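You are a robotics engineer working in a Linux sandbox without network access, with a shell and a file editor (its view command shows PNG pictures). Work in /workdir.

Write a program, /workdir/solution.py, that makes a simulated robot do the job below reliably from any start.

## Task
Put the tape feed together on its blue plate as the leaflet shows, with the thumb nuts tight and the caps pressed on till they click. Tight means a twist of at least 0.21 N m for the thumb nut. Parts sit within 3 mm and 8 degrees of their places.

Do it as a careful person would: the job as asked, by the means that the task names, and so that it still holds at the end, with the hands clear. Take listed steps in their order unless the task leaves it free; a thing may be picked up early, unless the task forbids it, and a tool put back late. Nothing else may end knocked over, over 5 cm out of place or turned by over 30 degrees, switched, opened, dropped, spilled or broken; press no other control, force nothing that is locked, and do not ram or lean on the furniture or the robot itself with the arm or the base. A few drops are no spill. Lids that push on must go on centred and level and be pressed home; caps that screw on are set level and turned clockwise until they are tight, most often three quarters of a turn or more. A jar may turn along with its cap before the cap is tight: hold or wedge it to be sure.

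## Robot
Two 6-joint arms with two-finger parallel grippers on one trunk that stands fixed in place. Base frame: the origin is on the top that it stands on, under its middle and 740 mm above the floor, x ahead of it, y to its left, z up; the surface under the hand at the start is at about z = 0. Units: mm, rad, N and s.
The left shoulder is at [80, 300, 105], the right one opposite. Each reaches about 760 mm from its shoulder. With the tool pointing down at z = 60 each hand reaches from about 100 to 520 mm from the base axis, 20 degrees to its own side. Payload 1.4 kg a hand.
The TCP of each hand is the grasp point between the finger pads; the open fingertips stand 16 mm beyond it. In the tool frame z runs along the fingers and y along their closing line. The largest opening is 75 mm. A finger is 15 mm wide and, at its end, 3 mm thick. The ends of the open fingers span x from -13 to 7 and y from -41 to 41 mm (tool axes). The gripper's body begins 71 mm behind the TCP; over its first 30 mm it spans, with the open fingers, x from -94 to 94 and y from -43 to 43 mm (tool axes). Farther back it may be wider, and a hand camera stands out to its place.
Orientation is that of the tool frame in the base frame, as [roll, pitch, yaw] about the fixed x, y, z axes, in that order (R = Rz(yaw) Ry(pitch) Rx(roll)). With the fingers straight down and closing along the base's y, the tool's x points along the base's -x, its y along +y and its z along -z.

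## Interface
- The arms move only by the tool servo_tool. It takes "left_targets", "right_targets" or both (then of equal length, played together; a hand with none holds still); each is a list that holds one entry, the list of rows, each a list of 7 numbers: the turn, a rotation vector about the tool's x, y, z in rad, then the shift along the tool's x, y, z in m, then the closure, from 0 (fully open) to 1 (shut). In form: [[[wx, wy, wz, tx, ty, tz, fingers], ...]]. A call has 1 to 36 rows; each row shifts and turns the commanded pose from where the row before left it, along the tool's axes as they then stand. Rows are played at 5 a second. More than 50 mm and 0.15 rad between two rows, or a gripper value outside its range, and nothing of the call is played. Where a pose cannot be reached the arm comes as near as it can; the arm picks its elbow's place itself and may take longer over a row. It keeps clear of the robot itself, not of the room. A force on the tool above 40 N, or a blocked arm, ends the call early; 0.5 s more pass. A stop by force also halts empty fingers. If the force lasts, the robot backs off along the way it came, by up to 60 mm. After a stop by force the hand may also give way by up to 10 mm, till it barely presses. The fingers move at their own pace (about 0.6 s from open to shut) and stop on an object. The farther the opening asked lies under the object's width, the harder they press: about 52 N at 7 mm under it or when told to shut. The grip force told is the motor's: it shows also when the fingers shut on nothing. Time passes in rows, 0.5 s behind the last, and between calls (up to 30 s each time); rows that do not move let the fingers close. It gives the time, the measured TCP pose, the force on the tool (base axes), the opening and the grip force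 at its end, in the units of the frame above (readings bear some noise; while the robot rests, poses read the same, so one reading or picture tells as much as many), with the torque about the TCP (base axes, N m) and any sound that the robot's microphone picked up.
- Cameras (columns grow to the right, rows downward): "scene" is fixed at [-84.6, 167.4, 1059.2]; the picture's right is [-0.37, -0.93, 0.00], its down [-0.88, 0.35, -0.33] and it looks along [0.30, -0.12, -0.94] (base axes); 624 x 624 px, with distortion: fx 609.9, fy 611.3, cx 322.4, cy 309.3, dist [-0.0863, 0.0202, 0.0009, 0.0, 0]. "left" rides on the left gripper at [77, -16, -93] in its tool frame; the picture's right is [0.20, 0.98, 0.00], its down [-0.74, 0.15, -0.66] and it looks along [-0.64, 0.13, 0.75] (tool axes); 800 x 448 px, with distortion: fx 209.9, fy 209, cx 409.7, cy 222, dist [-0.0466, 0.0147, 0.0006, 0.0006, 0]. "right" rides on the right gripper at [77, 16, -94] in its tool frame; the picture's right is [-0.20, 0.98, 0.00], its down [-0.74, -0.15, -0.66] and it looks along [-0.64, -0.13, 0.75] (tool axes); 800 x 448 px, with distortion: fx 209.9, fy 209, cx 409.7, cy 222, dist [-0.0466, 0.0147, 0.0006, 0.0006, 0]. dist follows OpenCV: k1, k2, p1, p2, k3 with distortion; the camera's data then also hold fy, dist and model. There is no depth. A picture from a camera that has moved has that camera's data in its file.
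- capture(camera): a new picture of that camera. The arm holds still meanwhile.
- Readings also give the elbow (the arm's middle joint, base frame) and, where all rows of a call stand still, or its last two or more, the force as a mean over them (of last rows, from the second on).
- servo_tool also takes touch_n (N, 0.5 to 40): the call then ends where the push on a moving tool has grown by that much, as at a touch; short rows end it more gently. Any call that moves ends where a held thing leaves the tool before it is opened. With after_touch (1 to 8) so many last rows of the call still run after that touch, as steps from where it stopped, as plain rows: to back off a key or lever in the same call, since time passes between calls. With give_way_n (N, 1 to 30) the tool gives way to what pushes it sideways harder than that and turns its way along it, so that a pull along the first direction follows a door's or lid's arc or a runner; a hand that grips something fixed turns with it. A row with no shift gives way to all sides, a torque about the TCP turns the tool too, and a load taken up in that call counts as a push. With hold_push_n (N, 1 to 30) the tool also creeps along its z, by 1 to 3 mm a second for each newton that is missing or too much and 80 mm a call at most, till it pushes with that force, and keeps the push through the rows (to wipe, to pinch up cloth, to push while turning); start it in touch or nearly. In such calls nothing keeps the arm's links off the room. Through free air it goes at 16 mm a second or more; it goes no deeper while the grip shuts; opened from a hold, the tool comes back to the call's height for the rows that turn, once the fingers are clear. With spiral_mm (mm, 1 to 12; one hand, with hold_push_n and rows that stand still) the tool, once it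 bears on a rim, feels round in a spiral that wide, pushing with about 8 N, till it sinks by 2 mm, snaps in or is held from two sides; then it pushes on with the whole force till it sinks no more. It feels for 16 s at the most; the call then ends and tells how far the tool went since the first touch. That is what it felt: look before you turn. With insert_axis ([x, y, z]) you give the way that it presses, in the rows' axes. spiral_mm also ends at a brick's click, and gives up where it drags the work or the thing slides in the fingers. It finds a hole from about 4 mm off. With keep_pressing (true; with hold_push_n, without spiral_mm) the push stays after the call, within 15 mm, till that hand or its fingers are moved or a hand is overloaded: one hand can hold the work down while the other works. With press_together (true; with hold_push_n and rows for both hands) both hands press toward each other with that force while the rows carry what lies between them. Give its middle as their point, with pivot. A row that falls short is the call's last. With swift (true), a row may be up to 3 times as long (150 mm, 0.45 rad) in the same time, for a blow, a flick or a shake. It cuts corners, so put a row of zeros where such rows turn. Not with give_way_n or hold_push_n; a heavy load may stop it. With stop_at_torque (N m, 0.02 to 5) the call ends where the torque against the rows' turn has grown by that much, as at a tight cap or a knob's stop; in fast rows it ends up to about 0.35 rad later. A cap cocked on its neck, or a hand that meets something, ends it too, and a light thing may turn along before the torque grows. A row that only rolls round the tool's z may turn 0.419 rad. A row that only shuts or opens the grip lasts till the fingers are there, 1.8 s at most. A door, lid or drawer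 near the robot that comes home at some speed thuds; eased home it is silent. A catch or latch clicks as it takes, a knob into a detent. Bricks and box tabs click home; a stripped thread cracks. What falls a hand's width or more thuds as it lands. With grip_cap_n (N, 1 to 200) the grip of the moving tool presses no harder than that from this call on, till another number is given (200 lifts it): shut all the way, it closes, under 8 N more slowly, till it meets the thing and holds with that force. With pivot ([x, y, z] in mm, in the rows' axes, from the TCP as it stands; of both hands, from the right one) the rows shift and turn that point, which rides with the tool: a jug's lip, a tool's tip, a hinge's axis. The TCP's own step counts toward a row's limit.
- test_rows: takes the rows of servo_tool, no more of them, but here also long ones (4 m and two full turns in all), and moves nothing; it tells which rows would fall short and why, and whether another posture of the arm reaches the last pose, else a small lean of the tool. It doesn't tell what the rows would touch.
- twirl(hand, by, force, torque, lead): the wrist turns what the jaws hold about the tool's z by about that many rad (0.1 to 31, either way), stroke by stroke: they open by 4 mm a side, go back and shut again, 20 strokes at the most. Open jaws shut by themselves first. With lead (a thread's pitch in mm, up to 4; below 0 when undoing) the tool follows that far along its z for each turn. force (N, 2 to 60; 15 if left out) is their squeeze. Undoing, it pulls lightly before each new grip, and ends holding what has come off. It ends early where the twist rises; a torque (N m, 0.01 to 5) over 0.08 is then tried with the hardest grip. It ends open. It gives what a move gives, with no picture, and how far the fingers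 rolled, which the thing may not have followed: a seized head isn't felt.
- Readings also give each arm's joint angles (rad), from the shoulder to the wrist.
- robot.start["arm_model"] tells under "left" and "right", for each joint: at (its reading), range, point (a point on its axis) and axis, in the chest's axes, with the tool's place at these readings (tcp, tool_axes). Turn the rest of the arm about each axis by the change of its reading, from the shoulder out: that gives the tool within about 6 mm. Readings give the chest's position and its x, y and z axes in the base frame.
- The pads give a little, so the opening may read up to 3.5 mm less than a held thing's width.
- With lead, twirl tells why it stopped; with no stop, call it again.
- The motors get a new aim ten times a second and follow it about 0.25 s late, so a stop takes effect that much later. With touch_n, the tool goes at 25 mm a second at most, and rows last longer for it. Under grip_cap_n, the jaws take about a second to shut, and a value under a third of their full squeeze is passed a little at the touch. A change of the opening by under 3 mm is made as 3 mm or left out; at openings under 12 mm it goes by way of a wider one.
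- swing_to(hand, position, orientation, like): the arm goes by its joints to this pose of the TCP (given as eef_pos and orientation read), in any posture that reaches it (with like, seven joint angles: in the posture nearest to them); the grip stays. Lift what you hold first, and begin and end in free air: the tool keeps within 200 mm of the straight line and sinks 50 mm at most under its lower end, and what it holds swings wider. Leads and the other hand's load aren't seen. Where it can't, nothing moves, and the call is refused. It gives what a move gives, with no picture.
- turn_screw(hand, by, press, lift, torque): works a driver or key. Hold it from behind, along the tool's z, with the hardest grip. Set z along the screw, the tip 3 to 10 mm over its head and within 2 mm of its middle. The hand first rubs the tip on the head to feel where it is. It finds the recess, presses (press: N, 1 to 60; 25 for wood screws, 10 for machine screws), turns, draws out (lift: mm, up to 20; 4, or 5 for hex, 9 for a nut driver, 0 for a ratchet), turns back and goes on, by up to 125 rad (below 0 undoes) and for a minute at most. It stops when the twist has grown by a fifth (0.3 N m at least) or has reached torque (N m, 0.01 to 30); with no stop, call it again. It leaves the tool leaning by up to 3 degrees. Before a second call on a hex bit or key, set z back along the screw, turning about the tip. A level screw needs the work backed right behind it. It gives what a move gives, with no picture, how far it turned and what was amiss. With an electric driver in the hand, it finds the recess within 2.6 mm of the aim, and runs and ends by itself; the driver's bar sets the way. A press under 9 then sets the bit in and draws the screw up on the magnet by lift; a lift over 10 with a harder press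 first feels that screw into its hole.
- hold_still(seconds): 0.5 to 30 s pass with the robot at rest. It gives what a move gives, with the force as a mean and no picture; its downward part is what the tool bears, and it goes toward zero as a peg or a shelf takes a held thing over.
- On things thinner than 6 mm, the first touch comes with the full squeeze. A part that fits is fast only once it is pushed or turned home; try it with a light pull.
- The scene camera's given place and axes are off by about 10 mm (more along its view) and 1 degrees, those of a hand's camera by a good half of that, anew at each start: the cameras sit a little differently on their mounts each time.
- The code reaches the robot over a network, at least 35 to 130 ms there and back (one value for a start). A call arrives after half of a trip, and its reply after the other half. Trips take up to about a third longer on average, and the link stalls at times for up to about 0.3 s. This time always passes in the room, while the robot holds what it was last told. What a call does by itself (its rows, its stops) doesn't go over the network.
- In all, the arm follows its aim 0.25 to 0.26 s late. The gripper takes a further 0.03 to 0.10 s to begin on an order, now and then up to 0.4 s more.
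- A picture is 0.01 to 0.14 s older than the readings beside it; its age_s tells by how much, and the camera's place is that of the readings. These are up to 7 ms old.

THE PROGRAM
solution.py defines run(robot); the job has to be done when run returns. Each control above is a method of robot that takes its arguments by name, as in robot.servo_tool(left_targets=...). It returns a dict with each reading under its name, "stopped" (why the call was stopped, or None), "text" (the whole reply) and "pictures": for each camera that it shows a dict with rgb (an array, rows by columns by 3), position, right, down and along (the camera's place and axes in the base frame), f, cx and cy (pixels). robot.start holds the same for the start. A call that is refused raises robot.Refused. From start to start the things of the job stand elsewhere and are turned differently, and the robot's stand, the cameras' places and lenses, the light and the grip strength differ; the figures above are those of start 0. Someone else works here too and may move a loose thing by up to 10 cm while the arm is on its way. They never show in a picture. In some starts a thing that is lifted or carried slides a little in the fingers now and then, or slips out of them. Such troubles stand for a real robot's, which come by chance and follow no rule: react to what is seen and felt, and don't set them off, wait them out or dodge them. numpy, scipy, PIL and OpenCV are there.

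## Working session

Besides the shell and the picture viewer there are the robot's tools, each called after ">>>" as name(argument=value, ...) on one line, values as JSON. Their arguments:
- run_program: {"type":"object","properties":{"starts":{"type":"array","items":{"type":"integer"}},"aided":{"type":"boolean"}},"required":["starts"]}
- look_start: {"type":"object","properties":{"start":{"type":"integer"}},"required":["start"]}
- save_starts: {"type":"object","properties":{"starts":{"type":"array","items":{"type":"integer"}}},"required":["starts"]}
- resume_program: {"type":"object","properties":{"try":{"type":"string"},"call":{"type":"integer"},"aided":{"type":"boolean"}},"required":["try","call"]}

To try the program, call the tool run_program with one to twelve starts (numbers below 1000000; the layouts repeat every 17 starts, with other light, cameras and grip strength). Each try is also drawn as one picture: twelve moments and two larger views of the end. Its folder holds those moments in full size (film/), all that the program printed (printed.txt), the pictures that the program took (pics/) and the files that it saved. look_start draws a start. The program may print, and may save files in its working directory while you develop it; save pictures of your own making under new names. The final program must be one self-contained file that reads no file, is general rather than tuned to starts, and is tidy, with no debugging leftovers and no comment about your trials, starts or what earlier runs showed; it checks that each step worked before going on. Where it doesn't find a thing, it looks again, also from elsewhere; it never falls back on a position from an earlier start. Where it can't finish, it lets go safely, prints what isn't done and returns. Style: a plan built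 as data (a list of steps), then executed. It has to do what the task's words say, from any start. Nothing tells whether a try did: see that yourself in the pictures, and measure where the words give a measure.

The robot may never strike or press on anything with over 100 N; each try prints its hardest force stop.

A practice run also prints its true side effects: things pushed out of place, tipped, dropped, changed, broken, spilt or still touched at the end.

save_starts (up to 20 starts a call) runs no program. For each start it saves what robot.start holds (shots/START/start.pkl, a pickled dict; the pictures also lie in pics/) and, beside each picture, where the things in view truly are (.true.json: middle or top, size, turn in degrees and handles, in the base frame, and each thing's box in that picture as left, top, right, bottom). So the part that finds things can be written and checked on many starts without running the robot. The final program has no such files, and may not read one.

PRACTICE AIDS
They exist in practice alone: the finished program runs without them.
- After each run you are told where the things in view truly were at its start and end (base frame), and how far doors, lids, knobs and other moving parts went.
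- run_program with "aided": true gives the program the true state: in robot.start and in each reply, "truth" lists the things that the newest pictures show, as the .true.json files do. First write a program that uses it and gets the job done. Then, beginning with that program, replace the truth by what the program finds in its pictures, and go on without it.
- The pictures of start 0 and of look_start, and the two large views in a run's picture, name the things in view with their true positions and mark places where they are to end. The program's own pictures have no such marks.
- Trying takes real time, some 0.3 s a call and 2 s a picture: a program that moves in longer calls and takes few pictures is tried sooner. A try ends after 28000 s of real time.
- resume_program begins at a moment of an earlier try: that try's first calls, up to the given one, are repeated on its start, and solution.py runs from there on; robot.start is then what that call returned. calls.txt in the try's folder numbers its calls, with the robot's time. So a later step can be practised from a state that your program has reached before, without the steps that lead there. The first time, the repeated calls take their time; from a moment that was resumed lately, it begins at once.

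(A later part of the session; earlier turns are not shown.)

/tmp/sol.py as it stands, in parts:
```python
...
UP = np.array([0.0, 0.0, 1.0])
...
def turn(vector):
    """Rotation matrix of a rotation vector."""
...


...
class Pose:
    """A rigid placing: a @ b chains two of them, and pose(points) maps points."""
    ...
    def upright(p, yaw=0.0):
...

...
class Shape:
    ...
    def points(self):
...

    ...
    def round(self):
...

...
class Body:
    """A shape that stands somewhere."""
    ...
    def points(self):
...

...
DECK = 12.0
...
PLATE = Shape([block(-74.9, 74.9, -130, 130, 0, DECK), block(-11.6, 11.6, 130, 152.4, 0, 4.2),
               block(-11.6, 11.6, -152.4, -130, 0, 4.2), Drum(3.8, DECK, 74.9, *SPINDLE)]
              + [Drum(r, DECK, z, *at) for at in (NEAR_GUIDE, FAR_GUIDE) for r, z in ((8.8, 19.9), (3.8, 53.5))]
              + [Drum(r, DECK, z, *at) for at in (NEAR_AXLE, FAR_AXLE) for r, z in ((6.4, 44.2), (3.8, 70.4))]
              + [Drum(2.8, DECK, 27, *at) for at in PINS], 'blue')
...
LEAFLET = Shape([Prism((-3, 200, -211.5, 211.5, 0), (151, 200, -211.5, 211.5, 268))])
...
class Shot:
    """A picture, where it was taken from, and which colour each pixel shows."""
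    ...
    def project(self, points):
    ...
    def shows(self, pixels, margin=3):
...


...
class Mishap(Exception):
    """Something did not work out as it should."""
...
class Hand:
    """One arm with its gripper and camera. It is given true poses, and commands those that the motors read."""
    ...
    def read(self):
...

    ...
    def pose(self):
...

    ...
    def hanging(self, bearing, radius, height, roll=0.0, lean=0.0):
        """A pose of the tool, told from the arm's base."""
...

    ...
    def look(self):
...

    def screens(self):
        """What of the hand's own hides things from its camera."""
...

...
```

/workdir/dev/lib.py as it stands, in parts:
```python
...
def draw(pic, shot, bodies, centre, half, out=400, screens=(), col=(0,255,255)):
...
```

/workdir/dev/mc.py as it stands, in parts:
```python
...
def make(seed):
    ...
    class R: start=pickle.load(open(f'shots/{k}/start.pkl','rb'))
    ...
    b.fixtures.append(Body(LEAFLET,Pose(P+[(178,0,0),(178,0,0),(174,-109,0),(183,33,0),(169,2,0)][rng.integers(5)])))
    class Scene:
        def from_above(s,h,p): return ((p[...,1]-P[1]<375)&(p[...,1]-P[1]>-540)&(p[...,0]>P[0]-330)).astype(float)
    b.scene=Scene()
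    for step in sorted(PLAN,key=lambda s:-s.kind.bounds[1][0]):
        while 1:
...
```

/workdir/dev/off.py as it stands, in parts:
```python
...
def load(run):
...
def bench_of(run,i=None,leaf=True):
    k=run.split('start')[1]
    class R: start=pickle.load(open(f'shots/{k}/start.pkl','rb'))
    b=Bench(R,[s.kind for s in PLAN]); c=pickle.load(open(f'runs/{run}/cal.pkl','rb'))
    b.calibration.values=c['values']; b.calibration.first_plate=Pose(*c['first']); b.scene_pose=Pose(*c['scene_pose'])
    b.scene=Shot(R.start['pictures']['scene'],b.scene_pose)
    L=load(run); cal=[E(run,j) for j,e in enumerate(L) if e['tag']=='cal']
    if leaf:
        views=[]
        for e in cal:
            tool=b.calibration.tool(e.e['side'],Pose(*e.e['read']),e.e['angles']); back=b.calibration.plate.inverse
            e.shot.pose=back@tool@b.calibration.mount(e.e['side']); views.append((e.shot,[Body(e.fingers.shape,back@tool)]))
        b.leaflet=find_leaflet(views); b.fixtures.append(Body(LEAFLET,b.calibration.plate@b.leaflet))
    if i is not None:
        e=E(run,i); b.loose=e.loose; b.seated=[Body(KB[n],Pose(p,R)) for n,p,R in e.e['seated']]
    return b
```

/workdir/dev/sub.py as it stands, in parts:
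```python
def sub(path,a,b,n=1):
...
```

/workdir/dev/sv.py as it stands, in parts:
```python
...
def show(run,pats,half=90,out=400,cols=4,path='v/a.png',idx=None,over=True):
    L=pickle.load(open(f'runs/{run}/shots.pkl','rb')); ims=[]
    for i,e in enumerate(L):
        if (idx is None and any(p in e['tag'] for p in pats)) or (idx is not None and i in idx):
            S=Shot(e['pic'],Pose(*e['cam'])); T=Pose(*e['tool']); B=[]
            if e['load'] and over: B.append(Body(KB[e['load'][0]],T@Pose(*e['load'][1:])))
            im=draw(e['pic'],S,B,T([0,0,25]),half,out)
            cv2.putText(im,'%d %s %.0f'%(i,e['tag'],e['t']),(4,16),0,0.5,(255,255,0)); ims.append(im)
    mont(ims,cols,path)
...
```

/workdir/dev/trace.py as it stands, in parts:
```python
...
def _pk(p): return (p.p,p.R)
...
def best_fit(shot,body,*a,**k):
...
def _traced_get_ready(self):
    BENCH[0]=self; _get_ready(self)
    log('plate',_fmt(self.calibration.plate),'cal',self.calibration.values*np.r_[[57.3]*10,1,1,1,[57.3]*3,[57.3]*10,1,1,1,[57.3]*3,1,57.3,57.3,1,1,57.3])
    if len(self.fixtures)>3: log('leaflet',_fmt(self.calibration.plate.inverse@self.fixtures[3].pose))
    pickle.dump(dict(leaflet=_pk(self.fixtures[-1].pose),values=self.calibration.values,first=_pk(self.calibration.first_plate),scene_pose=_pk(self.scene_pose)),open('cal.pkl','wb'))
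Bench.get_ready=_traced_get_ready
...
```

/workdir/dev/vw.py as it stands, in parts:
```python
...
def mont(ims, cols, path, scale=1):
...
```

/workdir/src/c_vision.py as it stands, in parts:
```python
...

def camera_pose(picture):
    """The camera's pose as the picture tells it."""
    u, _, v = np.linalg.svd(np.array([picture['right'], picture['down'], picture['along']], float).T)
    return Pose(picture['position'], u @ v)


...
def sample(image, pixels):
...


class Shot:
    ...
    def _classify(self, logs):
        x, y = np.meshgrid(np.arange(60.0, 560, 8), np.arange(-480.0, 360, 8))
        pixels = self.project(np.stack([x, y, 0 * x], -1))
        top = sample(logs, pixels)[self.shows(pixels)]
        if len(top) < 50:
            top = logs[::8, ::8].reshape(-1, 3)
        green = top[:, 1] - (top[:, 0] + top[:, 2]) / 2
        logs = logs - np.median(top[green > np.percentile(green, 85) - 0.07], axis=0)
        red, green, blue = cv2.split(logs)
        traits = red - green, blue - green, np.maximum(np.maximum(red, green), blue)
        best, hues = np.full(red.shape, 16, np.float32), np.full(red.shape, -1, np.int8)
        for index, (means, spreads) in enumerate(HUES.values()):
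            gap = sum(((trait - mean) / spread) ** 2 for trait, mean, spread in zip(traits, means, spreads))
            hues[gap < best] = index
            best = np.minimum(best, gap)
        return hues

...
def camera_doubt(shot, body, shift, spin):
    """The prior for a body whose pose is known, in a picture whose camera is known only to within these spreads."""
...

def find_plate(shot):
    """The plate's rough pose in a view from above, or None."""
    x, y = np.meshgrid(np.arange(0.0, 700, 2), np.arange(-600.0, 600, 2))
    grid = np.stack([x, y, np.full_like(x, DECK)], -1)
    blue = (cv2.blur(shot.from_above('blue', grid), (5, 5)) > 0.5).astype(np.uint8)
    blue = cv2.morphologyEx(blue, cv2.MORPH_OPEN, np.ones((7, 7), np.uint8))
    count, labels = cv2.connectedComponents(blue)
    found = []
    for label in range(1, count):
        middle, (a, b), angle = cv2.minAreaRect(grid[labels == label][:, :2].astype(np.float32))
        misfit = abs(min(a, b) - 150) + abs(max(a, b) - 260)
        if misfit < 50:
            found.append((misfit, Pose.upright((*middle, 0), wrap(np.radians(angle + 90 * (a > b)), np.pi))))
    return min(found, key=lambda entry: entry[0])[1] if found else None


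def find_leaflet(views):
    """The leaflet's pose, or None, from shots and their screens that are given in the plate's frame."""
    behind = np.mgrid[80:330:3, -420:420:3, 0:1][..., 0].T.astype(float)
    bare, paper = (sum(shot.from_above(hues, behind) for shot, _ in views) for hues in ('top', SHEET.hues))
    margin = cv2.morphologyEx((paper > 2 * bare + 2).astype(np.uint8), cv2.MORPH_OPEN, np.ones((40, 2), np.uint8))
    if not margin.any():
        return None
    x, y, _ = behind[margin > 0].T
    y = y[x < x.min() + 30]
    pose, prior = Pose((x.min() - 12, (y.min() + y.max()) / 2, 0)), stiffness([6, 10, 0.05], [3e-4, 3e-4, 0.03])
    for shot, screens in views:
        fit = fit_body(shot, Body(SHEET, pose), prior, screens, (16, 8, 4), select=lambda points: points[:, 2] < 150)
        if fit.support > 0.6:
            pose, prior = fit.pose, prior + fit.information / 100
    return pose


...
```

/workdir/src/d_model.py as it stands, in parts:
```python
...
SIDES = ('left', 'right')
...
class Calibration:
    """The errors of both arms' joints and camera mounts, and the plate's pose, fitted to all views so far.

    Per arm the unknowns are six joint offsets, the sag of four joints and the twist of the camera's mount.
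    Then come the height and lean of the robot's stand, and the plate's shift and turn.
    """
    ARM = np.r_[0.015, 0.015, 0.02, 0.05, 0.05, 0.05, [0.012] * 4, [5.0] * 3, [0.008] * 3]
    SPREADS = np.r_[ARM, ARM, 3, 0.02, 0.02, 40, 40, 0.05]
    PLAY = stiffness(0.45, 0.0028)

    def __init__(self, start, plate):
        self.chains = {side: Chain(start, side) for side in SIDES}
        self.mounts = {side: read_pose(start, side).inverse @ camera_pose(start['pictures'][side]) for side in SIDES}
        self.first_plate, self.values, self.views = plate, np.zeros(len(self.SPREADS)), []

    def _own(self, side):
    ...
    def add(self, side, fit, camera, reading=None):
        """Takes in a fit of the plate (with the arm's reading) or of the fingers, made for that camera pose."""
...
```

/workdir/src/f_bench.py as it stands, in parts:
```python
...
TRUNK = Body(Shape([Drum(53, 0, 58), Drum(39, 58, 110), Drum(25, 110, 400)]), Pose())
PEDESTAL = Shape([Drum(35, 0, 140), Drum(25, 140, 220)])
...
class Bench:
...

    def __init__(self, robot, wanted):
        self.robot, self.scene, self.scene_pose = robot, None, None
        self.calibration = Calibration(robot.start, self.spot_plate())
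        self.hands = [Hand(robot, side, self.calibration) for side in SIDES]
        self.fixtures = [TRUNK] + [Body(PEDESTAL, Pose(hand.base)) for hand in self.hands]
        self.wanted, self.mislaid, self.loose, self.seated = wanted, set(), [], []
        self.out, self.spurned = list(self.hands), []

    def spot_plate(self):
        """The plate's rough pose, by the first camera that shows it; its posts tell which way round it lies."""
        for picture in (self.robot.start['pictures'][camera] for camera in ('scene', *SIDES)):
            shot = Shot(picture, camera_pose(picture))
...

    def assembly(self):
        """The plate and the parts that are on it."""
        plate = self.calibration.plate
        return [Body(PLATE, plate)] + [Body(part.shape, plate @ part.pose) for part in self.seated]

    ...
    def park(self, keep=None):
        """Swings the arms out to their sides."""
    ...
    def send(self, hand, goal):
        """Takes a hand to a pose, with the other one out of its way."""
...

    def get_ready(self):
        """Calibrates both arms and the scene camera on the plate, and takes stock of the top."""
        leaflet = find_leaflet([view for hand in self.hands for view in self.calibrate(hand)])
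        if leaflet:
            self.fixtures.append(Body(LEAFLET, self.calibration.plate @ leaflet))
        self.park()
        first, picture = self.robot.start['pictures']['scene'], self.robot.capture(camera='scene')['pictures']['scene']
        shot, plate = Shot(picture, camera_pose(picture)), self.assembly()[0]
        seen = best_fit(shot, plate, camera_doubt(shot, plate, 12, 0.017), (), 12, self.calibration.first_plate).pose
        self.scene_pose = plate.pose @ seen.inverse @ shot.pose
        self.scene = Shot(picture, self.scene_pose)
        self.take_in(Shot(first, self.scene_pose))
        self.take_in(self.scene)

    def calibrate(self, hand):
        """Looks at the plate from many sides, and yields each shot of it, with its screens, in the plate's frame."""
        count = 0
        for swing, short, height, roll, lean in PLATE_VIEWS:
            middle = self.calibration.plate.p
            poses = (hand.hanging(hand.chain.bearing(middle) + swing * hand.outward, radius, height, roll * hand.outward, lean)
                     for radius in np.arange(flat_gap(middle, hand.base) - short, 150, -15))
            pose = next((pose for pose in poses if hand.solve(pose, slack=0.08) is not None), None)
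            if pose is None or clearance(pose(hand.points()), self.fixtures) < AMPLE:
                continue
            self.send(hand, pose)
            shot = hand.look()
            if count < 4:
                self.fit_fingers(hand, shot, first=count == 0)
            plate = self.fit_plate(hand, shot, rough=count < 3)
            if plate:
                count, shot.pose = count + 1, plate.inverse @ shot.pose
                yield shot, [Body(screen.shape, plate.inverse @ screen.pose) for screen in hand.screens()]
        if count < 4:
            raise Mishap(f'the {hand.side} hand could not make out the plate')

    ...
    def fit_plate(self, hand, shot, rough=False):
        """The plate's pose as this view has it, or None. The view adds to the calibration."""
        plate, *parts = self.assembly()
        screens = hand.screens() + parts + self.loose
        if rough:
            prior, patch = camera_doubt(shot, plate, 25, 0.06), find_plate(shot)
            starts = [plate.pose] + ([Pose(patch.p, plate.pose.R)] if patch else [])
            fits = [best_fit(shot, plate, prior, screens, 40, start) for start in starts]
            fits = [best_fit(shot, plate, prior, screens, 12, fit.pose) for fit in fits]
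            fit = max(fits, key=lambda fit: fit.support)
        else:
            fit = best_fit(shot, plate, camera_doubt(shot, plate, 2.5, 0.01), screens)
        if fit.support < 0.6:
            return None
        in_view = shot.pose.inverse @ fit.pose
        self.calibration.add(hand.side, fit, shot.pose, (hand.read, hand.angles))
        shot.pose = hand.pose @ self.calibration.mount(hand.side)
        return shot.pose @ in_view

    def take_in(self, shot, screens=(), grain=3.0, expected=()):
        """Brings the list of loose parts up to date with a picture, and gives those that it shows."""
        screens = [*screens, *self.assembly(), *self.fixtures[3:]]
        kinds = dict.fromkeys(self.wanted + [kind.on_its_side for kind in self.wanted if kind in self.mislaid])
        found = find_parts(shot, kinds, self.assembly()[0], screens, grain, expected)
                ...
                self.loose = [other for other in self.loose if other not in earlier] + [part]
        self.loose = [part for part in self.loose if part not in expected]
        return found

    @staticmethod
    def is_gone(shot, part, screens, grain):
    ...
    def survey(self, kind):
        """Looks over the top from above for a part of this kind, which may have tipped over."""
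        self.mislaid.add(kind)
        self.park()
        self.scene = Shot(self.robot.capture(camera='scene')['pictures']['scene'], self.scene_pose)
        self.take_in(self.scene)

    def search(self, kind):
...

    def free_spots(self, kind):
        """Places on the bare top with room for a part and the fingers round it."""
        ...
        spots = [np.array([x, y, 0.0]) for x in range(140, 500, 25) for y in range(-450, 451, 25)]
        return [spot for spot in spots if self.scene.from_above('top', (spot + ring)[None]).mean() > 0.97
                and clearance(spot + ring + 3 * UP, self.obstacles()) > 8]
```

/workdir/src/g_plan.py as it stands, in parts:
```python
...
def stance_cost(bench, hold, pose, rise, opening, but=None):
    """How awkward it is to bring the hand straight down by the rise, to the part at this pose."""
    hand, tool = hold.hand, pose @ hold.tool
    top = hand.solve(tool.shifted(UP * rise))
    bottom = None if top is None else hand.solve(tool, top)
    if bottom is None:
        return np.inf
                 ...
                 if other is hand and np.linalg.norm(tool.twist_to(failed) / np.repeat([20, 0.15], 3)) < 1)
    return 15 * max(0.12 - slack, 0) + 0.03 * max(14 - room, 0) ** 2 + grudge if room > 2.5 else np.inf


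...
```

View /workdir/v/a.png

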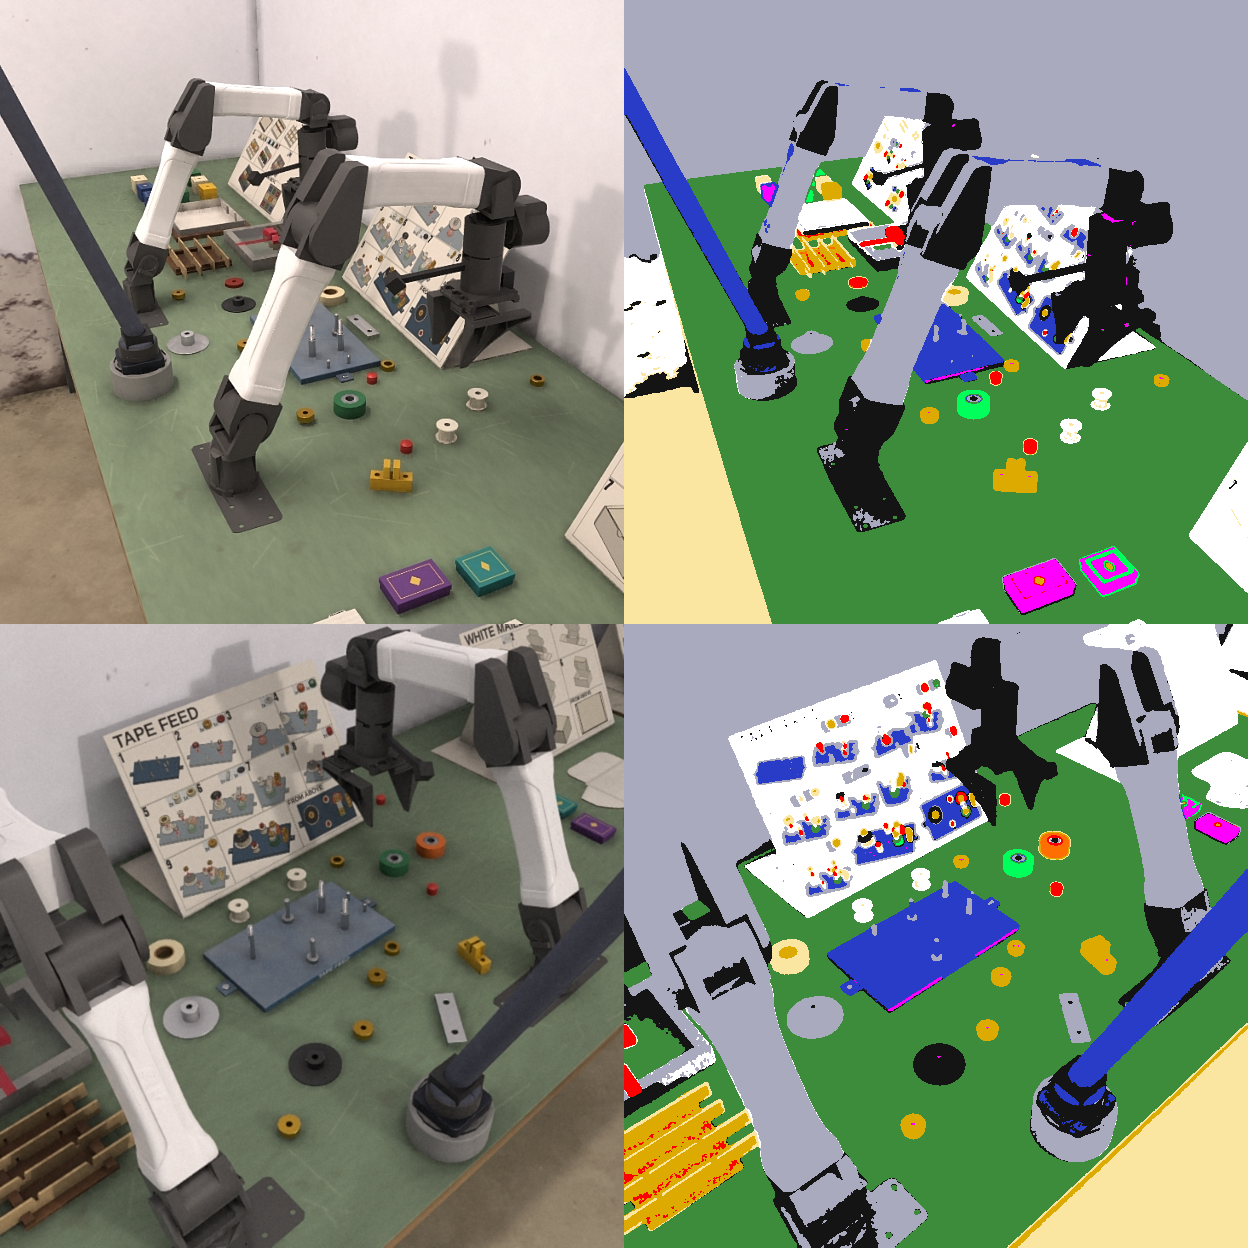

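```bash
cd /workdir && python dev/dg.py 033 | sed 's/off \[[^]]*\];* *//g' | cut -c1-330; L=runs/033_start29/log.txt; sed -n "$(grep -n 'STEP 16' $L | cut -d: -f1),+36p" $L | cut -c1-220; tail -3 $L
```

```text
== 033_start29
   cal plate [312.3  16.7   0. ] yaw -0.01; leaflet[167.925.10.2]yaw-0.03
   8 reel low 18.21
   9 bridge cost 5.0 left lean 0.12 grip(26,0); pick_up !! the bridge is not where it was seen before') @67; RELAY cost 6.9 right lean 0.24 grip(26,0,tight)
   11 tape cost 3.1 right lean 0.36 grip(56.4,0); low 15.50
   14 thumb height 3.78 @101
   15 thumb height 4.83 @106; strokes 12 -0.06 0.12 0.3 0.42 0.48|0.0 0.21 0.3 0.44; height 4.70 @107
   16 thumb RELAY cost 5.8 left lean 0.57 grip(27.5,0); [1026] None ["left hand out of reach, approached as far as the arm can: row 1 (ro; pick_up !! the fingers met something on their way down to the t @108; RELAY cost 5.9 left lean 0.57 grip(27.5,0); low 2.45; low 9.24; low 9.41
== 033_start60
   cal plate [368.8  16.1   0. ] yaw -0.01; leaflet[177.-12.90.1]yaw-0.01
   11 tape cost 3.2 right lean 0.36 grip(56.4,0); sup plate 0.60 @80; low 15.77; sup plate 0.63 @82
== 033_start61
   cal plate [362.5  22.    0. ] yaw -0.00; leaflet[183.134.10.2]yaw0.03
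   0 bush low 32.23
   1 bush low 29.90
   11 tape RELAY cost 9.9 right lean 0.70 grip(18,19.2,slant,skew)
   14 thumb strokes 12 0.05 0.26 0.37 0.39 0.32 0.31 0.28 0.29 0.24 0.17|-0.01 0.16 0.11 0.16 0.22 0.25 0.33 0.44
   15 thumb strokes 12 -0.05 0.13 0.35 0.31 0.33 0.29 0.26 0.23 0.21 0.09|0.06 0.21 0.43
   16 thumb low 3.32; low 7.39; low 5.60
== 033_start62
   cal plate [360.5 -78.7   0. ] yaw -0.00; leaflet[174.816.10.3]yaw-0.04
   11 tape RELAY cost 7.5 right lean 0.70 grip(18,0)
   14 thumb [783] None ["right hand out of reach, approached as far as the arm can: row 1 (r
   15 thumb strokes 11 -0.02 0.15 0.29 0.34 0.36 0.41 0.42 0.43
== 033_start63
   cal plate [313.1  16.2   0. ] yaw -0.01; leaflet[167.825.0.1]yaw-0.03
   8 reel low 18.06
   9 bridge cost 4.9 left lean 0.12 grip(26,0); pick_up !! the bridge is not where it was seen before') @67; RELAY cost 6.2 right lean 0.24 grip(26,0,tight); low 27.00
   11 tape cost 3.1 right lean 0.36 grip(56.4,0); sup plate 0.63 @85; sup plate 0.67 @86
   14 thumb strokes 12 0.08 0.29 0.28 0.16 0.34 0.42 0.35 0.3 0.3 0.25|-0.02 0.25 0.33 0.31 0.44
   16 thumb RELAY cost 6.0 left lean 0.57 grip(27.5,0); low 7.74; [1230] None ["left hand out of reach, approached as far as the arm can: row 1 (ro
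== 033_start64
   cal plate [368.7   3.6   0. ] yaw -0.04; leaflet[184.-24.20.]yaw0.00
   0 bush low 31.82; low 29.65
   4 pinch 
   11 tape cost 3.2 right lean 0.36 grip(56.4,0); sup plate 0.63 @82; sup plate 0.62 @83
   14 thumb low 7.34
   16 thumb RELAY cost 4.3 left lean 0.36 grip(27.5,0); strokes 13 -0.04 0.2 0.31 0.3 0.25 0.21 0.27 0.22 0.21 0.22|-0.07 0.08 0.22 0.3 0.24 0.29 0.35 0.37 0.38 0.48
== 033_start65
   cal plate [ 365.6 -185.7    0. ] yaw -0.01; leaflet[178.60.10.3]yaw-0.00
   13 cap RELAY cost 8.2 right lean 0.70 grip(17.7,0,slant,tight)
   14 thumb height 3.05 @98
   16 thumb cost 3.2 right lean 0.36 grip(27.5,0); low 7.77; 
== 033_start66
   cal plate [357.7  12.6   0. ] yaw -0.02; leaflet[178.21.0.1]yaw-0.00
   11 tape low 15.25; sup plate 0.62 @81; sup plate 0.67 @82
   15 thumb low 7.41
   16 thumb strokes 12 -0.07 0.07 0.16 0.1 0.15 0.17 0.22 0.3 0.33 0.36|-0.11 0.06 0.28 0.39 0.46; height 3.57 @108
== 033_start67
   cal plate [361.9 -87.3   0. ] yaw -0.03; leaflet[177.4-7.70.]yaw0.00
   9 bridge low 27.69; height 3.09 @72
   11 tape [486] None ["right hand out of reach, approached as far as the arm can: row 3 (r; pick_up !! the fingers met something on their way down to the t @78; cost 3.1 right lean 0.40 grip(56.4,0); [490] None ["right hand out of reach, approached as far as the arm can: row 4 (r; pick_up !! the hand was stopped on its way') @7
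   14 thumb strokes 13 |-0.01 0.27 0.13 0.29 0.34 0.3 0.25 0.17 0.16 0.1|0.14 0.23 0.53
   15 thumb strokes 12 -0.06 0.23 0.33 0.39 0.4 0.33 0.31 0.29 0.21 0.19|-0.03 0.21 0.45
== 033_start68
== 033_start69
   cal plate [360.9  85.1   0. ] yaw 0.04; leaflet[178.70.80.1]yaw-0.00
   9 bridge low 24.96
   15 thumb low 7.49
== 033_start70
  1012 STEP 16 thumb nut on the near axle
  1020    allowed_move -> cost 5.8 left lean 0.57 grip(27.5,0) from [139.9 307.3   0.1] yaw 0.09 score 0.97 to [ 190. -150.    0.] yaw 3.10 final False
  1023     shot 108 16:pick_up
  1023    take_in thumb nut 138,306 1.00
  1026     >> None ["left hand out of reach, approached as far as the arm can: row 1 (row 1: the arm would meet the robot's body; short by 4.0 mm and 0.0 rad)"]
  1026    pick_up !! Mishap('the fingers met something on their way down to the thumb nut')
  1027       . 1 p [-165.8  288.4   31.4] yaw 0.09 lag [ 1.   0.3 -1. ] F [0.6, 0.3, 1.6] T [0.01, 0.07, -0.02] op 51.2 0.0
  1028       . 2 p [-162.4  288.2   65.2] yaw 0.09 lag [ 4.3  0.1 -5.7] F [0.0, -0.6, -1.4] T [0.0, -0.05, -0.04] op 51.2 0.2
  1028    recover -> None
  1028    allowed_move -> cost 5.9 left lean 0.57 grip(27.5,0) from [138.2 305.9   0.2] yaw 0.35 score 1.00 to [ 190. -150.    0.] yaw 3.10 final False
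  1032     shot 109 16:pick_up
  1032    take_in thumb nut 138,305 1.00
  1035     shot 110 16:pick_up
  1035       fit thumb nut sup 1.00 col 1.00 sh 1.00 moved [-0.1  0.4  0.5  0.1  0.   0. ]
  1037    take_hold off [-0.1 -0.2  1.8] op 26.8 43.5
  1038     shot 111 16:pick_up
  1038       fit thumb nut sup 1.00 col 1.00 sh 0.86 moved [ 0.4  0.5 -3.3  0.5 -0.4  0. ]
  1038    pick_up -> None
  1059    lower -> 2.45
  1061    set_down -> None
  1070    allowed_move -> cost 0.4 right lean 0.00 grip(27.5,0) from [ 190. -150.    0.] yaw 0.86 score 1.00 to [283.9 -49.2  54.6] yaw 0.57 final True
  1076     shot 112 16:pick_up
  1076    take_in thumb nut 190,-149 0.97
  1079     shot 113 16:pick_up
  1079       fit thumb nut sup 0.93 col 1.00 sh 1.00 moved [ 0.5 -0.4 -0.3 -0.   0.  -0. ]
  1084    take_hold off [ 2.6 -0.1 -0.6] op 26.5 42.1
  1085     shot 114 16:pick_up
  1085       fit thumb nut sup 0.97 col 1.00 sh 0.83 moved [ 0.3  0.1  0.6 -1.2  0.9 -0. ]
  1085    pick_up -> None
  1088     shot 115 16:thread_on
  1088       fit thumb nut sup 0.96 col 1.00 sh 0.82 moved [-0.1 -0.1  0.2 -0.3  0.1  0. ]
  1088       fit plate sup 0.86 col 0.97 sh 0.46 moved [ 2.5 -0.3  0.1  0.2  0.3 -0.1]
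  1095    lower -> 9.24
  1097     shot 116 16:thread_on
  1097       fit thumb nut sup 0.98 col 0.97 sh 0.83 moved [ 0.1 -0.  -0.1 -0.1  0.1  0. ]
  1097       fit plate sup 0.86 col 0.97 sh 0.47 moved [ 1.5 -1.  -0.4 -0.   0.3 -0. ]
  1104    lower -> 9.41
  1267       fit thumb nut sup 0.95 col 1.00 sh 1.00 moved [-1.2 -0.1  1.7  0.1 -0.2 -0. ]
  1267    height_on_post -> 1.66
  1272 END
```

```bash
cd /workdir && cat > dev/t47.py <<'EOF'
from off import *
run='033_start29'; L=load(run); P=np.array([213,470,20.]); ims=[]
for i,e in enumerate(L):
    if e['side']!='left': continue
    s=Shot.__new__(Shot); pic=e['pic']; s.pose=Pose(*e['cam']); s.focal=np.array([pic['f'],pic['fy']]); s.centre=np.array([pic['cx'],pic['cy']]); s.distortion=np.array(pic['dist']); s.size=np.array([800,448])
    if s.shows(s.project(P),5):
        im=draw(pic,s,[],P,60,260); cv2.putText(im,'%d %s %.0f'%(i,e['tag'],e['t']),(4,16),0,0.5,(255,255,0)); ims.append(im)
print(len(ims)); mont(ims[-24:],6,'v/a.png')
EOF
python dev/t47.py
```

```text
8
```

View /workdir/v/a.png

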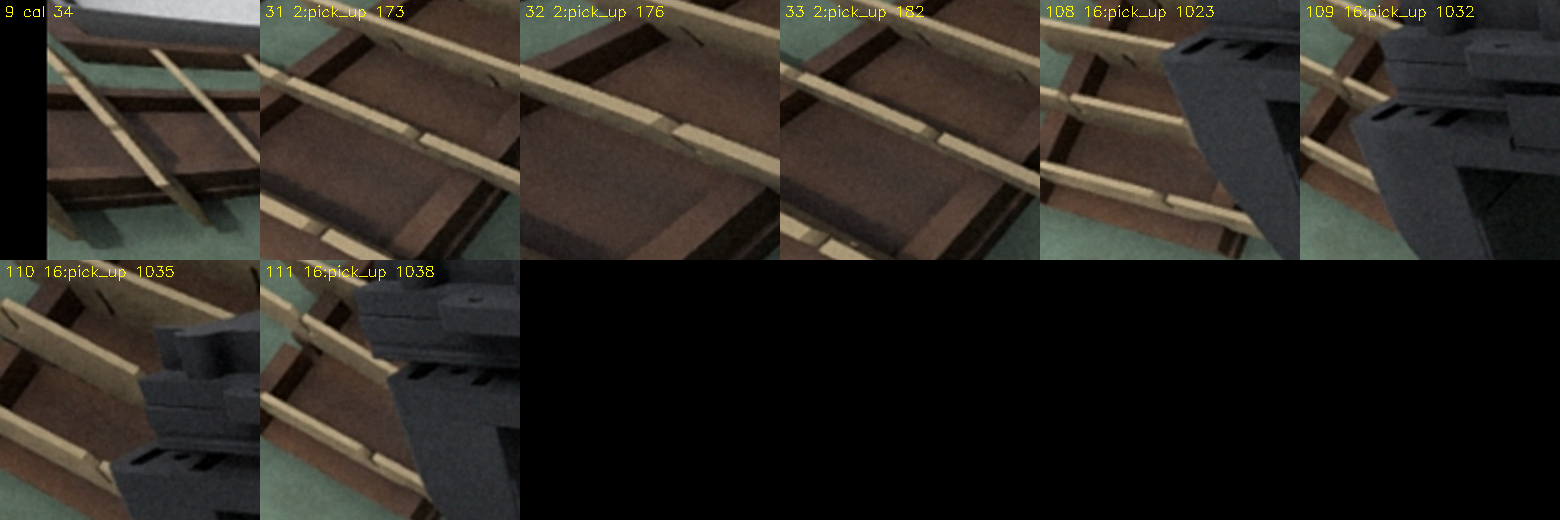

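```bash
cd /workdir && grep -n capture runs/033_start29/calls.txt | awk '$2>160 && $2<260 || $2>1000 && $2<1080' | tr '\n' ';'; cat > solution.py <<'EOF'
def run(robot):
    for c in ('left','scene'):
        r=robot.capture(camera=c)
        t=r['truth']; t=t['things'] if isinstance(t,dict) else t
        print(c,[(x['name'],x.get('centre')) for x in t if 'parti' in x['name']])
EOF
```

```text
116:116 163.2 s capture;120:120 173.1 s capture;123:123 176.1 s capture;131:131 182.6 s capture;134:134 186.2 s capture;154:154 203.5 s capture;157:157 206.9 s capture;161:161 210.4 s capture;165:165 214.2 s capture;168:168 217.8 s capture;187:187 234.1 s capture;191:191 246.2 s capture;195:195 249.9 s capture;199:199 253.1 s capture;202:202 256.8 s capture;745:745 1012.2 s capture;749:749 1023.2 s capture;757:757 1031.6 s capture;761:761 1034.6 s capture;766:766 1038.5 s capture;786:786 1075.7 s capture;790:790 1078.8 s capture;
```

>>> resume_program(try="033_start29", call=749, aided=true)

```text
start 29: the program ran to its end; ended at 1023 s after 2 calls; force stops 0; side effects: none; picture: runs/035_start29/film.png
truly, at the start (base frame, mm): brake washer middle [267.0, 325.0, 4.0], turned 52.0 degrees; reel platter middle [106.0, 107.0, 12.0], turned -61.0 degrees; small tape reel middle [421.0, 168.0, 10.0], turned 4.0 degrees; keeper disc middle [243.0, 225.0, 8.0], turned 149.0 degrees; roller bush middle [600.0, -269.0, 5.0], turned 177.0 degrees; roller bush middle [397.0, -122.0, 5.0], turned -172.0 degrees; drive roller middle [280.0, -210.0, 11.0], turned 20.0 degrees; roller bridge middle [423.0, 25.0, 5.0], turned -179.0 degrees; guide roller middle [469.0, -284.0, 12.0], turned -36.0 degrees; guide roller middle [379.0, -336.0, 12.0],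 turned -117.0 degrees; tape guide middle [250.0, -401.0, 20.0], turned 60.0 degrees; thumb nut middle [206.0, -207.0, 8.0], turned -151.0 degrees; thumb nut middle [140.0, 306.0, 8.0], turned 85.0 degrees; post cap middle [352.0, -149.0, 8.0], turned -70.0 degrees; post cap middle [309.0, -338.0, 8.0], turned -103.0 degrees; window lid middle [415.0, 478.0, 24.0], turned -90.0 degrees
truly, at the end (base frame, mm): reel platter middle [330.0, 100.0, 31.0], turned -22.0 degrees; small tape reel middle [330.0, 100.0, 32.0], turned -28.0 degrees; keeper disc middle [330.0, 101.0, 51.0], turned 135.0 degrees; drive roller middle [287.0, -46.0, 33.0], turned 0.0 degrees; roller bridge middle [316.0, -45.0, 50.0], turned 90.0 degrees; guide roller middle [360.0, 8.0, 32.0], turned 7.0 degrees; guide roller middle [267.0, 38.0, 32.0], turned -51.0 degrees; tape guide middle [316.0, -96.0, 32.0], turned 89.0 degrees; thumb nut middle [140.0, 306.0, 8.0], turned 85.0 degrees; thumb nut middle [330.0, 100.0, 66.0], turned -51.0 degrees; post cap middle [267.0, 38.0, 53.0], turned 9.0 degrees; purple sample box middle [185.0, -575.0, 9.0], turned 0.0 degrees; long partition middle [179.0, 485.0, 17.0], turned -90.0 degrees; long partition middle [213.0, 485.0, 17.0], turned -90.0 degrees; teal sample box middle [270.0, -590.0, 9.0], turned 0.0 degrees; short partition middle [247.0, 485.0, 17.0], turned -90.0 degrees
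left []
scene [('long partition', [179.0, 485.0, 17.0])]
```

```bash
cd /workdir && L=runs/033_start67/log.txt; sed -n "$(grep -n 'STEP 11' $L | cut -d: -f1),+24p" $L | cut -c1-330; for k in 62 63; do grep -B3 -A3 "out of reach" runs/033_start$k/log.txt | cut -c1-260; done; grep -h "out of reach" runs/0{23,27,29,31}_*/log.txt | sed 's/.*(row [0-9]*: //' | cut -c1-80 | sed 's/[0-9.]* mm.*//' | sort | uniq -c
```

```text
   475 STEP 11 tape guide on the pins
   481    allowed_move -> cost 2.2 right lean 0.00 grip(56.4,0) from [ 137.2 -383.8    0.1] yaw -3.09 score 0.78 to [ 357.6 -204.8   12. ] yaw 3.11 final True
   484     shot 78 11:pick_up
   484    take_in tape guide 137,-380 0.78
   486     >> None ["right hand out of reach, approached as far as the arm can: row 3 (row 3: the arm would meet the robot's body; short by 10.0 mm and 0.0 rad)"]
   486    pick_up !! Mishap('the fingers met something on their way down to the tape guide')
   487       . 1 p [-212.9 -299.4   44.5] yaw -1.50 lag [ 0.1 -0.1  0. ] F [-0.6, -0.6, 0.8] T [0.08, 0.01, 0.03] op 75.0 0.1
   488       . 2 p [-211.1 -302.3   67.1] yaw -1.50 lag [ 2.  -2.9 -3. ] F [0.3, 0.1, -1.3] T [-0.03, 0.04, 0.0] op 75.0 0.1
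   488    recover -> None
   488    allowed_move -> cost 3.1 right lean 0.40 grip(56.4,0) from [ 137.2 -379.6   -1. ] yaw -3.10 score 0.78 to [ 357.6 -204.8   12. ] yaw 3.11 final True
   490     >> None ["right hand out of reach, approached as far as the arm can: row 4 (row 4: the arm would meet the robot's body; short by 1.0 mm and 0.087 rad)"]
   490    pick_up !! Mishap('the hand was stopped on its way')
   491       . 1 p [-213.3 -302.5   68.4] yaw -1.50 lag [0. 0. 0.] F [0.0, 1.8, -0.7] T [-0.04, 0.03, -0.02] op 75.0 0.0
   492       . 1 p [-213.2 -302.7   70.3] yaw -1.50 lag [ 0.1 -0.2 -0.7] F [0.5, 1.0, -1.6] T [-0.03, 0.02, 0.0] op 75.0 0.0
   492    recover -> None
   492    allowed_move -> cost 6.5 right lean 0.40 grip(18,0) from [ 137.2 -379.6   -1. ] yaw 0.04 score 0.78 to [ 290. -300.    0.] yaw -1.05 final False
   500     shot 79 11:pick_up
   500    take_in tape guide 135,-380 0.77
   502     shot 80 11:pick_up
   502       fit tape guide sup 0.85 col 0.96 sh 1.00 moved [-1.   0.4  0.9  0.1  0.1 -0. ]
   504    take_hold off [-2.5 -1.9  0.6] op 17.4 54.2
   506     shot 81 11:pick_up
   506       fit tape guide sup 0.91 col 0.89 sh 0.79 moved [ 0.4 -0.2 -0.3 -0.   0.2  0.3]
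   506    pick_up -> None
   516    lower -> 0.09
   781       . 3 p [11.6 79.1 82.5] yaw 0.28 lag [ 0.3 -0.5  0. ] F [-2.8, -4.2, 0.0] T [-0.05, -0.02, 0.45] op 26.5 40.9
   781    tighten -> True
   781    screw_down -> None
   783     >> None ["right hand out of reach, approached as far as the arm can: row 1 (row 1: the arm can't take that pose from this posture; short by 0.0 mm and 0.052 rad)"]
   786     shot 99 14:height_on_post
   786       fit plate sup 0.93 col 0.91 sh 0.44 moved [ 0.  -0.7 -0.5  0.2 -0.  -0.1]
   786       fit thumb nut sup 0.98 col 1.00 sh 1.00 moved [-0.8  1.4  2.3 -0.3 -0.9 -0. ]
  1229       . 3 p [-28.4 -65.5  77.3] yaw -1.33 lag [-1.3 -1.3  0.3] F [3.7, -2.6, 5.3] T [-0.03, 0.18, 0.45] op 26.4 40.9
  1229    tighten -> True
  1229    screw_down -> None
  1230     >> None ["left hand out of reach, approached as far as the arm can: row 1 (row 1: the arm can't take that pose from this posture; short by 0.0 mm and 0.052 rad)"]
  1233     shot 115 16:height_on_post
  1233       fit plate sup 0.89 col 0.92 sh 0.34 moved [ 1.3  1.  -0.7  0.1 -0.1  0.2]
  1233       fit thumb nut sup 0.91 col 0.72 sh 1.00 moved [ 0.4  0.6  2.4 -0.8  0.1 -0. ]
     11 joint 4 at its end (1 is at the shoulder); short by 
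      7 the arm can't take that pose from this posture; short by 
      3 the arm would meet the robot's body; short by 
```

```bash
cd /workdir && cat > /tmp/p5.py <<'EOF'
import sys,re; sys.path.insert(0,'dev')
from sub import sub
V='src/c_vision.py'; B='src/f_bench.py'; G='src/g_plan.py'; D='src/d_model.py'
s=open(V).read(); a=s.index('def find_plate(shot):'); b=s.index('def find_leaflet(')
s=s[:a]+'''def find_plate(shots):
    """How clearly (up to 1) these views show a blue patch of the plate's size, and its pose up to half a turn."""
    blue = sum(shot.from_above('blue', TOP + DECK * UP) - shot.from_above('top white cream', TOP + DECK * UP) for shot in shots)
    around, found = level_grid((-184, 185), (-184, 185)), []
    for yaw in np.arange(-np.pi / 2, np.pi / 2, 0.04):
        beyond = (np.abs(around @ turn(UP * yaw))[..., :2] - (75, 130)).max(-1)
        deck, border = beyond < 0, (beyond > 8) & (beyond < 28)
        match = cv2.filter2D(blue.clip(-1, 1), -1, deck / deck.sum() - border / border.sum(), borderType=cv2.BORDER_CONSTANT) / 2
        found.append((match.max(), Pose.upright(TOP.reshape(-1, 3)[match.argmax()], yaw)))
    return max(found, key=lambda entry: entry[0])


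def rough_fit(shot, plate, screens, shift, spin):
    """Fits the plate to a picture whose camera may be far off, by about these spreads."""
    prior, patch = camera_doubt(shot, plate, shift, spin), find_plate([shot])[1]
    fits = [best_fit(shot, plate, prior, screens, 40, start) for start in (plate.pose, Pose(patch.p, plate.pose.R))]
    fits = [best_fit(shot, plate, prior, screens, 12, start) for start in (*(fit.pose for fit in fits), Pose(patch.p, plate.pose.R))]
    return max(fits, key=lambda fit: fit.support)


'''+s[b:]
open(V,'w').write(s)
sub(V,'''def camera_pose(picture):''','''CELL = 4


def level_grid(xs, ys):
    """Points on the top between these bounds, in rows along x."""
    x, y = np.meshgrid(np.arange(*xs, CELL), np.arange(*ys, CELL))
    return np.stack([x, y, 0.0 * x], -1)


TOP = level_grid((-40, 760), (-700, 700))


def camera_pose(picture):''')
sub(V,"behind = np.mgrid[80:330:3, -420:420:3, 0:1][..., 0].T.astype(float)","behind = level_grid((80, 330), (-420, 420))")
sub(V,"np.ones((40, 2), np.uint8)","np.ones((30, 2), np.uint8)")
sub(V,'''        x, y = np.meshgrid(np.arange(60.0, 560, 8), np.arange(-480.0, 360, 8))
        pixels = self.project(np.stack([x, y, 0 * x], -1))
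''','''        pixels = self.project(level_grid((60, 560), (-480, 360))[::2, ::2])
''')
s=open(B).read(); a=s.index('    def __init__(self, robot, wanted):'); b=s.index('    def assembly(self):')
s=s[:a]+'''    def __init__(self, robot, wanted):
        picture = robot.start['pictures']['scene']
        self.robot, self.scene = robot, Shot(picture, camera_pose(picture))
        self.calibration = Calibration(robot.start, find_plate([self.scene])[1])
        self.hands = [Hand(robot, side, self.calibration) for side in SIDES]
        self.fixtures = [TRUNK] + [Body(PEDESTAL, Pose(hand.base)) for hand in self.hands]
        self.wanted, self.mislaid, self.loose, self.seated = wanted, set(), [], []
        self.out, self.spurned = list(self.hands), []
        self.bare = np.zeros(TOP.shape[:2], np.float32)

'''+s[b:]
a=s.index('    def get_ready(self):'); b=s.index('    def calibrate(self, hand):')
s=s[:a]+'''    def get_ready(self):
        """Calibrates both arms and the scene camera on the plate, and takes stock of the top."""
        self.spot_plate()
        leaflet = find_leaflet([view for hand in self.hands for view in self.calibrate(hand)])
        if leaflet:
            self.fixtures.append(Body(LEAFLET, self.calibration.plate @ leaflet))
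        shots, plate = (self.scene, self.look_from_above()), self.assembly()[0]
        seen = max((rough_fit(shot, plate, (), 12, 0.017) for shot in shots), key=lambda fit: fit.support)
        for shot in shots:
            shot.pose = plate.pose @ seen.pose.inverse @ shot.pose
            self.take_in(shot)

    def look_from_above(self):
        self.park()
        return Shot(self.robot.capture(camera='scene')['pictures']['scene'], self.scene.pose)

    def spot_plate(self):
        """Where the scene camera does not show the whole plate, the hands' cameras help to find it."""
        shots = [self.scene]
        for hand in self.hands:
            if find_plate(shots)[0] < 0.8:
                self.send(hand, hand.hanging(-0.9 * hand.outward, 220, 140, lean=0.2))
                shots.append(hand.look())
        clearness, self.calibration.first_plate = find_plate(shots)
        if clearness < 0.3:
            raise Mishap('the blue plate is not in sight')

    def orient_plate(self, hand, shot):
        """Its posts tell which way round the plate lies."""
        plates = [Body(PLATE, self.calibration.first_plate @ Pose.upright((0, 0, 0), yaw)) for yaw in (0, np.pi)]
        plate = max(plates, key=lambda plate: rough_fit(shot, plate, hand.screens(), 25, 0.06).support)
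        self.calibration.first_plate = plate.pose

'''+s[b:]
open(B,'w').write(s)
sub(B,'''            plate = self.fit_plate(hand, shot, rough=count < 3)
''','''            if count == 0 and hand is self.hands[0]:
                self.orient_plate(hand, shot)
            plate = self.fit_plate(hand, shot, rough=count < 3)
''')
sub(B,'''            prior, patch = camera_doubt(shot, plate, 25, 0.06), find_plate(shot)
            starts = [plate.pose] + ([Pose(patch.p, plate.pose.R)] if patch else [])
            fits = [best_fit(shot, plate, prior, screens, 40, start) for start in starts]
            fits = [best_fit(shot, plate, prior, screens, 12, fit.pose) for fit in fits]
            fit = max(fits, key=lambda fit: fit.support)
''','''            fit = rough_fit(shot, plate, screens, 25, 0.06)
''')
sub(B,'''        self.mislaid.add(kind)
        self.park()
        self.scene = Shot(self.robot.capture(camera='scene')['pictures']['scene'], self.scene_pose)
        self.take_in(self.scene)
''','''        self.mislaid.add(kind)
        self.take_in(self.look_from_above())
''')
sub(B,'''        self.loose = [part for part in self.loose if part not in expected]
''','''        self.loose = [part for part in self.loose if part not in expected]
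        near = np.linalg.norm(TOP - shot.pose.p, axis=2) < 3 * shot.focal[0]
        self.bare = np.maximum(self.bare, shot.from_above('top', TOP) * near).astype(np.float32)
''')
sub(B,'''    def free_spots(self, kind):''','''    def bareness(self, points):
        """For each point, whether some picture has shown the bare top under it."""
        return sample(self.bare, (points[None, :, :2] - TOP[0, 0, :2]) / CELL)[0]

    def free_spots(self, kind):''')
sub(B,"self.scene.from_above('top', (spot + ring)[None]).mean() > 0.97","self.bareness(spot + ring).mean() > 0.97")
sub(G,'''    return 15 * max(0.12 - slack, 0) + 0.03 * max(14 - room, 0) ** 2 + grudge if room > 2.5 else np.inf
''','''    low = swept[(swept[:, 2] < 50) & (np.hypot(*(swept - pose.p)[:, :2].T) > 70)]
    blind = min((1 - bench.bareness(low)).sum() / 2, 1.5) if len(low) else 0
    return 15 * max(0.12 - slack, 0) + 0.03 * max(14 - room, 0) ** 2 + grudge + blind if room > 2.5 else np.inf
''')
sub(G,'''    """How awkward it is to bring the hand straight down by the rise, to the part at this pose."""''',
'''    """How awkward it is to bring the hand straight down by the rise, to the part at this pose.

    What counts is joints near their ends, little room, earlier mishaps there, and a gripper that hangs low over
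    places which were never seen to be bare.
    """''')
sub(D,"40, 40, 0.05]","40, 40, 0.08]")
sub('dev/trace.py',"_pk(self.scene_pose))","_pk(self.scene.pose),bare=self.bare)")
sub('dev/off.py',"b.scene_pose=Pose(*c['scene_pose'])\n    b.scene=Shot(R.start['pictures']['scene'],b.scene_pose)","b.scene.pose=Pose(*c['scene_pose'])\n    b.bare=c['bare'] if 'bare' in c else b.scene.from_above('top',TOP).astype(np.float32)")
sub('dev/mc.py','''    class Scene:
        def from_above(s,h,p): return ((p[...,1]-P[1]<375)&(p[...,1]-P[1]>-540)&(p[...,0]>P[0]-330)).astype(float)
    b.scene=Scene()
''','''    p=TOP; b.bare=((p[...,1]-P[1]<375)&(p[...,1]-P[1]>-540)&(p[...,0]>P[0]-330)).astype(np.float32)
''')
EOF
python /tmp/p5.py
cat > dev/t46.py <<'EOF'
import os; os.environ['OMP_NUM_THREADS']=os.environ['OPENBLAS_NUM_THREADS']='1'
from off import *
from multiprocessing import Pool
cv2.setNumThreads(1)
LAY=pickle.load(open('dev/layouts.pkl','rb'))
def one(k):
    st=pickle.load(open(f'shots/{k}/start.pkl','rb')); p=st['pictures']['scene']; S=Shot(p,camera_pose(p))
    t=time.process_time(); c,pose=find_plate([S]); t=time.process_time()-t
    true=Body(PLATE,Pose(LAY[k%17]['plate']*(1,1,0))); f=rough_fit(S,true,(),12,0.017)
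    return '%d: %.2f (%d,%d,%.2f) s%.2f'%(k,c,*(pose.p-true.pose.p)[:2],pose.yaw,f.support)+(' [%.1fs]'%t if k==0 else '')
if __name__=='__main__':
    with Pool(2) as p: print(' | '.join(p.map(one,sorted(int(d) for d in os.listdir('shots') if int(d)>=int(sys.argv[1])))))
EOF
python -c "
import pickle;L=pickle.load(open('dev/layouts.pkl','rb'));print({k:v['plate'].round().tolist() for k,v in L.items()})"; python dev/t46.py 0
```

```text
{0: [365.0, 19.0, 0.0], 1: [365.0, 69.0, 0.0], 2: [365.0, -81.0, 0.0], 3: [365.0, 19.0, 0.0], 4: [315.0, -31.0, 0.0], 5: [365.0, 19.0, 0.0], 6: [365.0, -31.0, 0.0], 7: [365.0, 69.0, 0.0], 8: [365.0, 19.0, 0.0], 9: [365.0, 19.0, 0.0], 10: [365.0, 19.0, 0.0], 11: [365.0, -81.0, 0.0], 12: [315.0, 19.0, 0.0], 13: [365.0, 19.0, 0.0], 14: [365.0, -181.0, 0.0], 15: [365.0, 19.0, 0.0], 16: [365.0, -81.0, 0.0]}
0: 0.93 (-5,0,-0.01) s0.84 [0.3s] | 1: 0.95 (11,-9,-0.01) s0.69 | 2: 0.89 (-37,40,0.03) s0.86 | 3: 0.93 (19,0,-0.01) s0.74 | 4: 0.94 (-3,6,-0.01) s0.89 | 5: 0.94 (19,0,-0.01) s0.81 | 6: 0.94 (7,2,-0.01) s0.77 | 7: 0.94 (-5,6,-0.01) s0.82 | 8: 0.95 (15,8,-0.01) s0.85 | 9: 0.93 (-5,12,0.03) s0.81 | 10: 0.93 (11,-3,-0.01) s0.85 | 11: 0.93 (-1,-19,-0.01) s0.73 | 12: 0.92 (17,-7,0.03) s0.84 | 13: 0.95 (11,-11,0.03) s0.84 | 14: 0.95 (11,12,0.03) s0.79 | 15: 0.95 (-5,-3,-0.01) s0.72 | 16: 0.91 (-13,-3,0.03) s0.85 | 29: 0.66 (-7,4,-0.01) s0.74 | 33: 0.92 (-1,-3,0.03) s0.84 | 40: 0.94 (-9,6,-0.01) s0.72 | 41: 0.94 (23,6,-0.01) s0.74 | 42: 0.95 (-1,-19,0.03) s0.80 | 43: 0.94 (-21,-3,-0.01) s0.80 | 44: 0.92 (7,-11,0.03) s0.73 | 45: 0.95 (-21,-3,-0.01) s0.75 | 46: 0.91 (-15,16,0.03) s0.80 | 47: 0.95 (11,12,-0.01) s0.84 | 48: 0.94 (-5,-23,-0.01) s0.75 | 49: 0.95 (3,4,-0.01) s0.77 | 50: 0.92 (23,-11,-0.01) s0.88 | 51: 0.93 (-5,-11,-0.01) s0.80 | 52: 0.95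 (-21,-13,-0.01) s0.82 | 53: 0.93 (-29,4,0.03) s0.90 | 54: 0.93 (-5,16,-0.01) s0.79 | 55: 0.94 (-23,2,-0.01) s0.81 | 56: 0.94 (7,4,-0.01) s0.72 | 57: 0.94 (-9,-1,-0.01) s0.76 | 58: 0.94 (3,-5,0.03) s0.84 | 59: 0.95 (-5,12,-0.01) s0.84 | 67: 0.92 (3,20,-0.01) s0.78 | 68: 0.93 (15,0,-0.01) s0.83 | 70: 0.94 (7,-3,-0.01) s0.89 | 100: 0.95 (-25,12,-0.01) s0.81 | 101: 0.93 (15,32,-0.01) s0.77 | 102: 0.94 (11,8,-0.01) s0.90 | 103: 0.95 (11,14,-0.01) s0.83 | 104: 0.92 (11,-11,0.03) s0.84 | 105: 0.93 (-9,-7,-0.01) s0.86 | 106: 0.94 (5,6,-0.01) s0.83 | 107: 0.94 (7,-7,-0.01) s0.76 | 108: 0.94 (-5,30,-0.01) s0.81 | 109: 0.94 (3,-13,0.03) s0.77 | 110: 0.95 (3,12,-0.01) s0.85 | 111: 0.94 (3,20,-0.01) s0.85 | 112: 0.92 (-5,-15,0.03) s0.73 | 113: 0.94 (-25,-11,-0.01) s0.83 | 114: 0.57 (1,0,0.03) s0.62 | 115: 0.95 (-9,8,-0.01) s0.84 | 116: 0.95 (23,-7,0.03) s0.70
```

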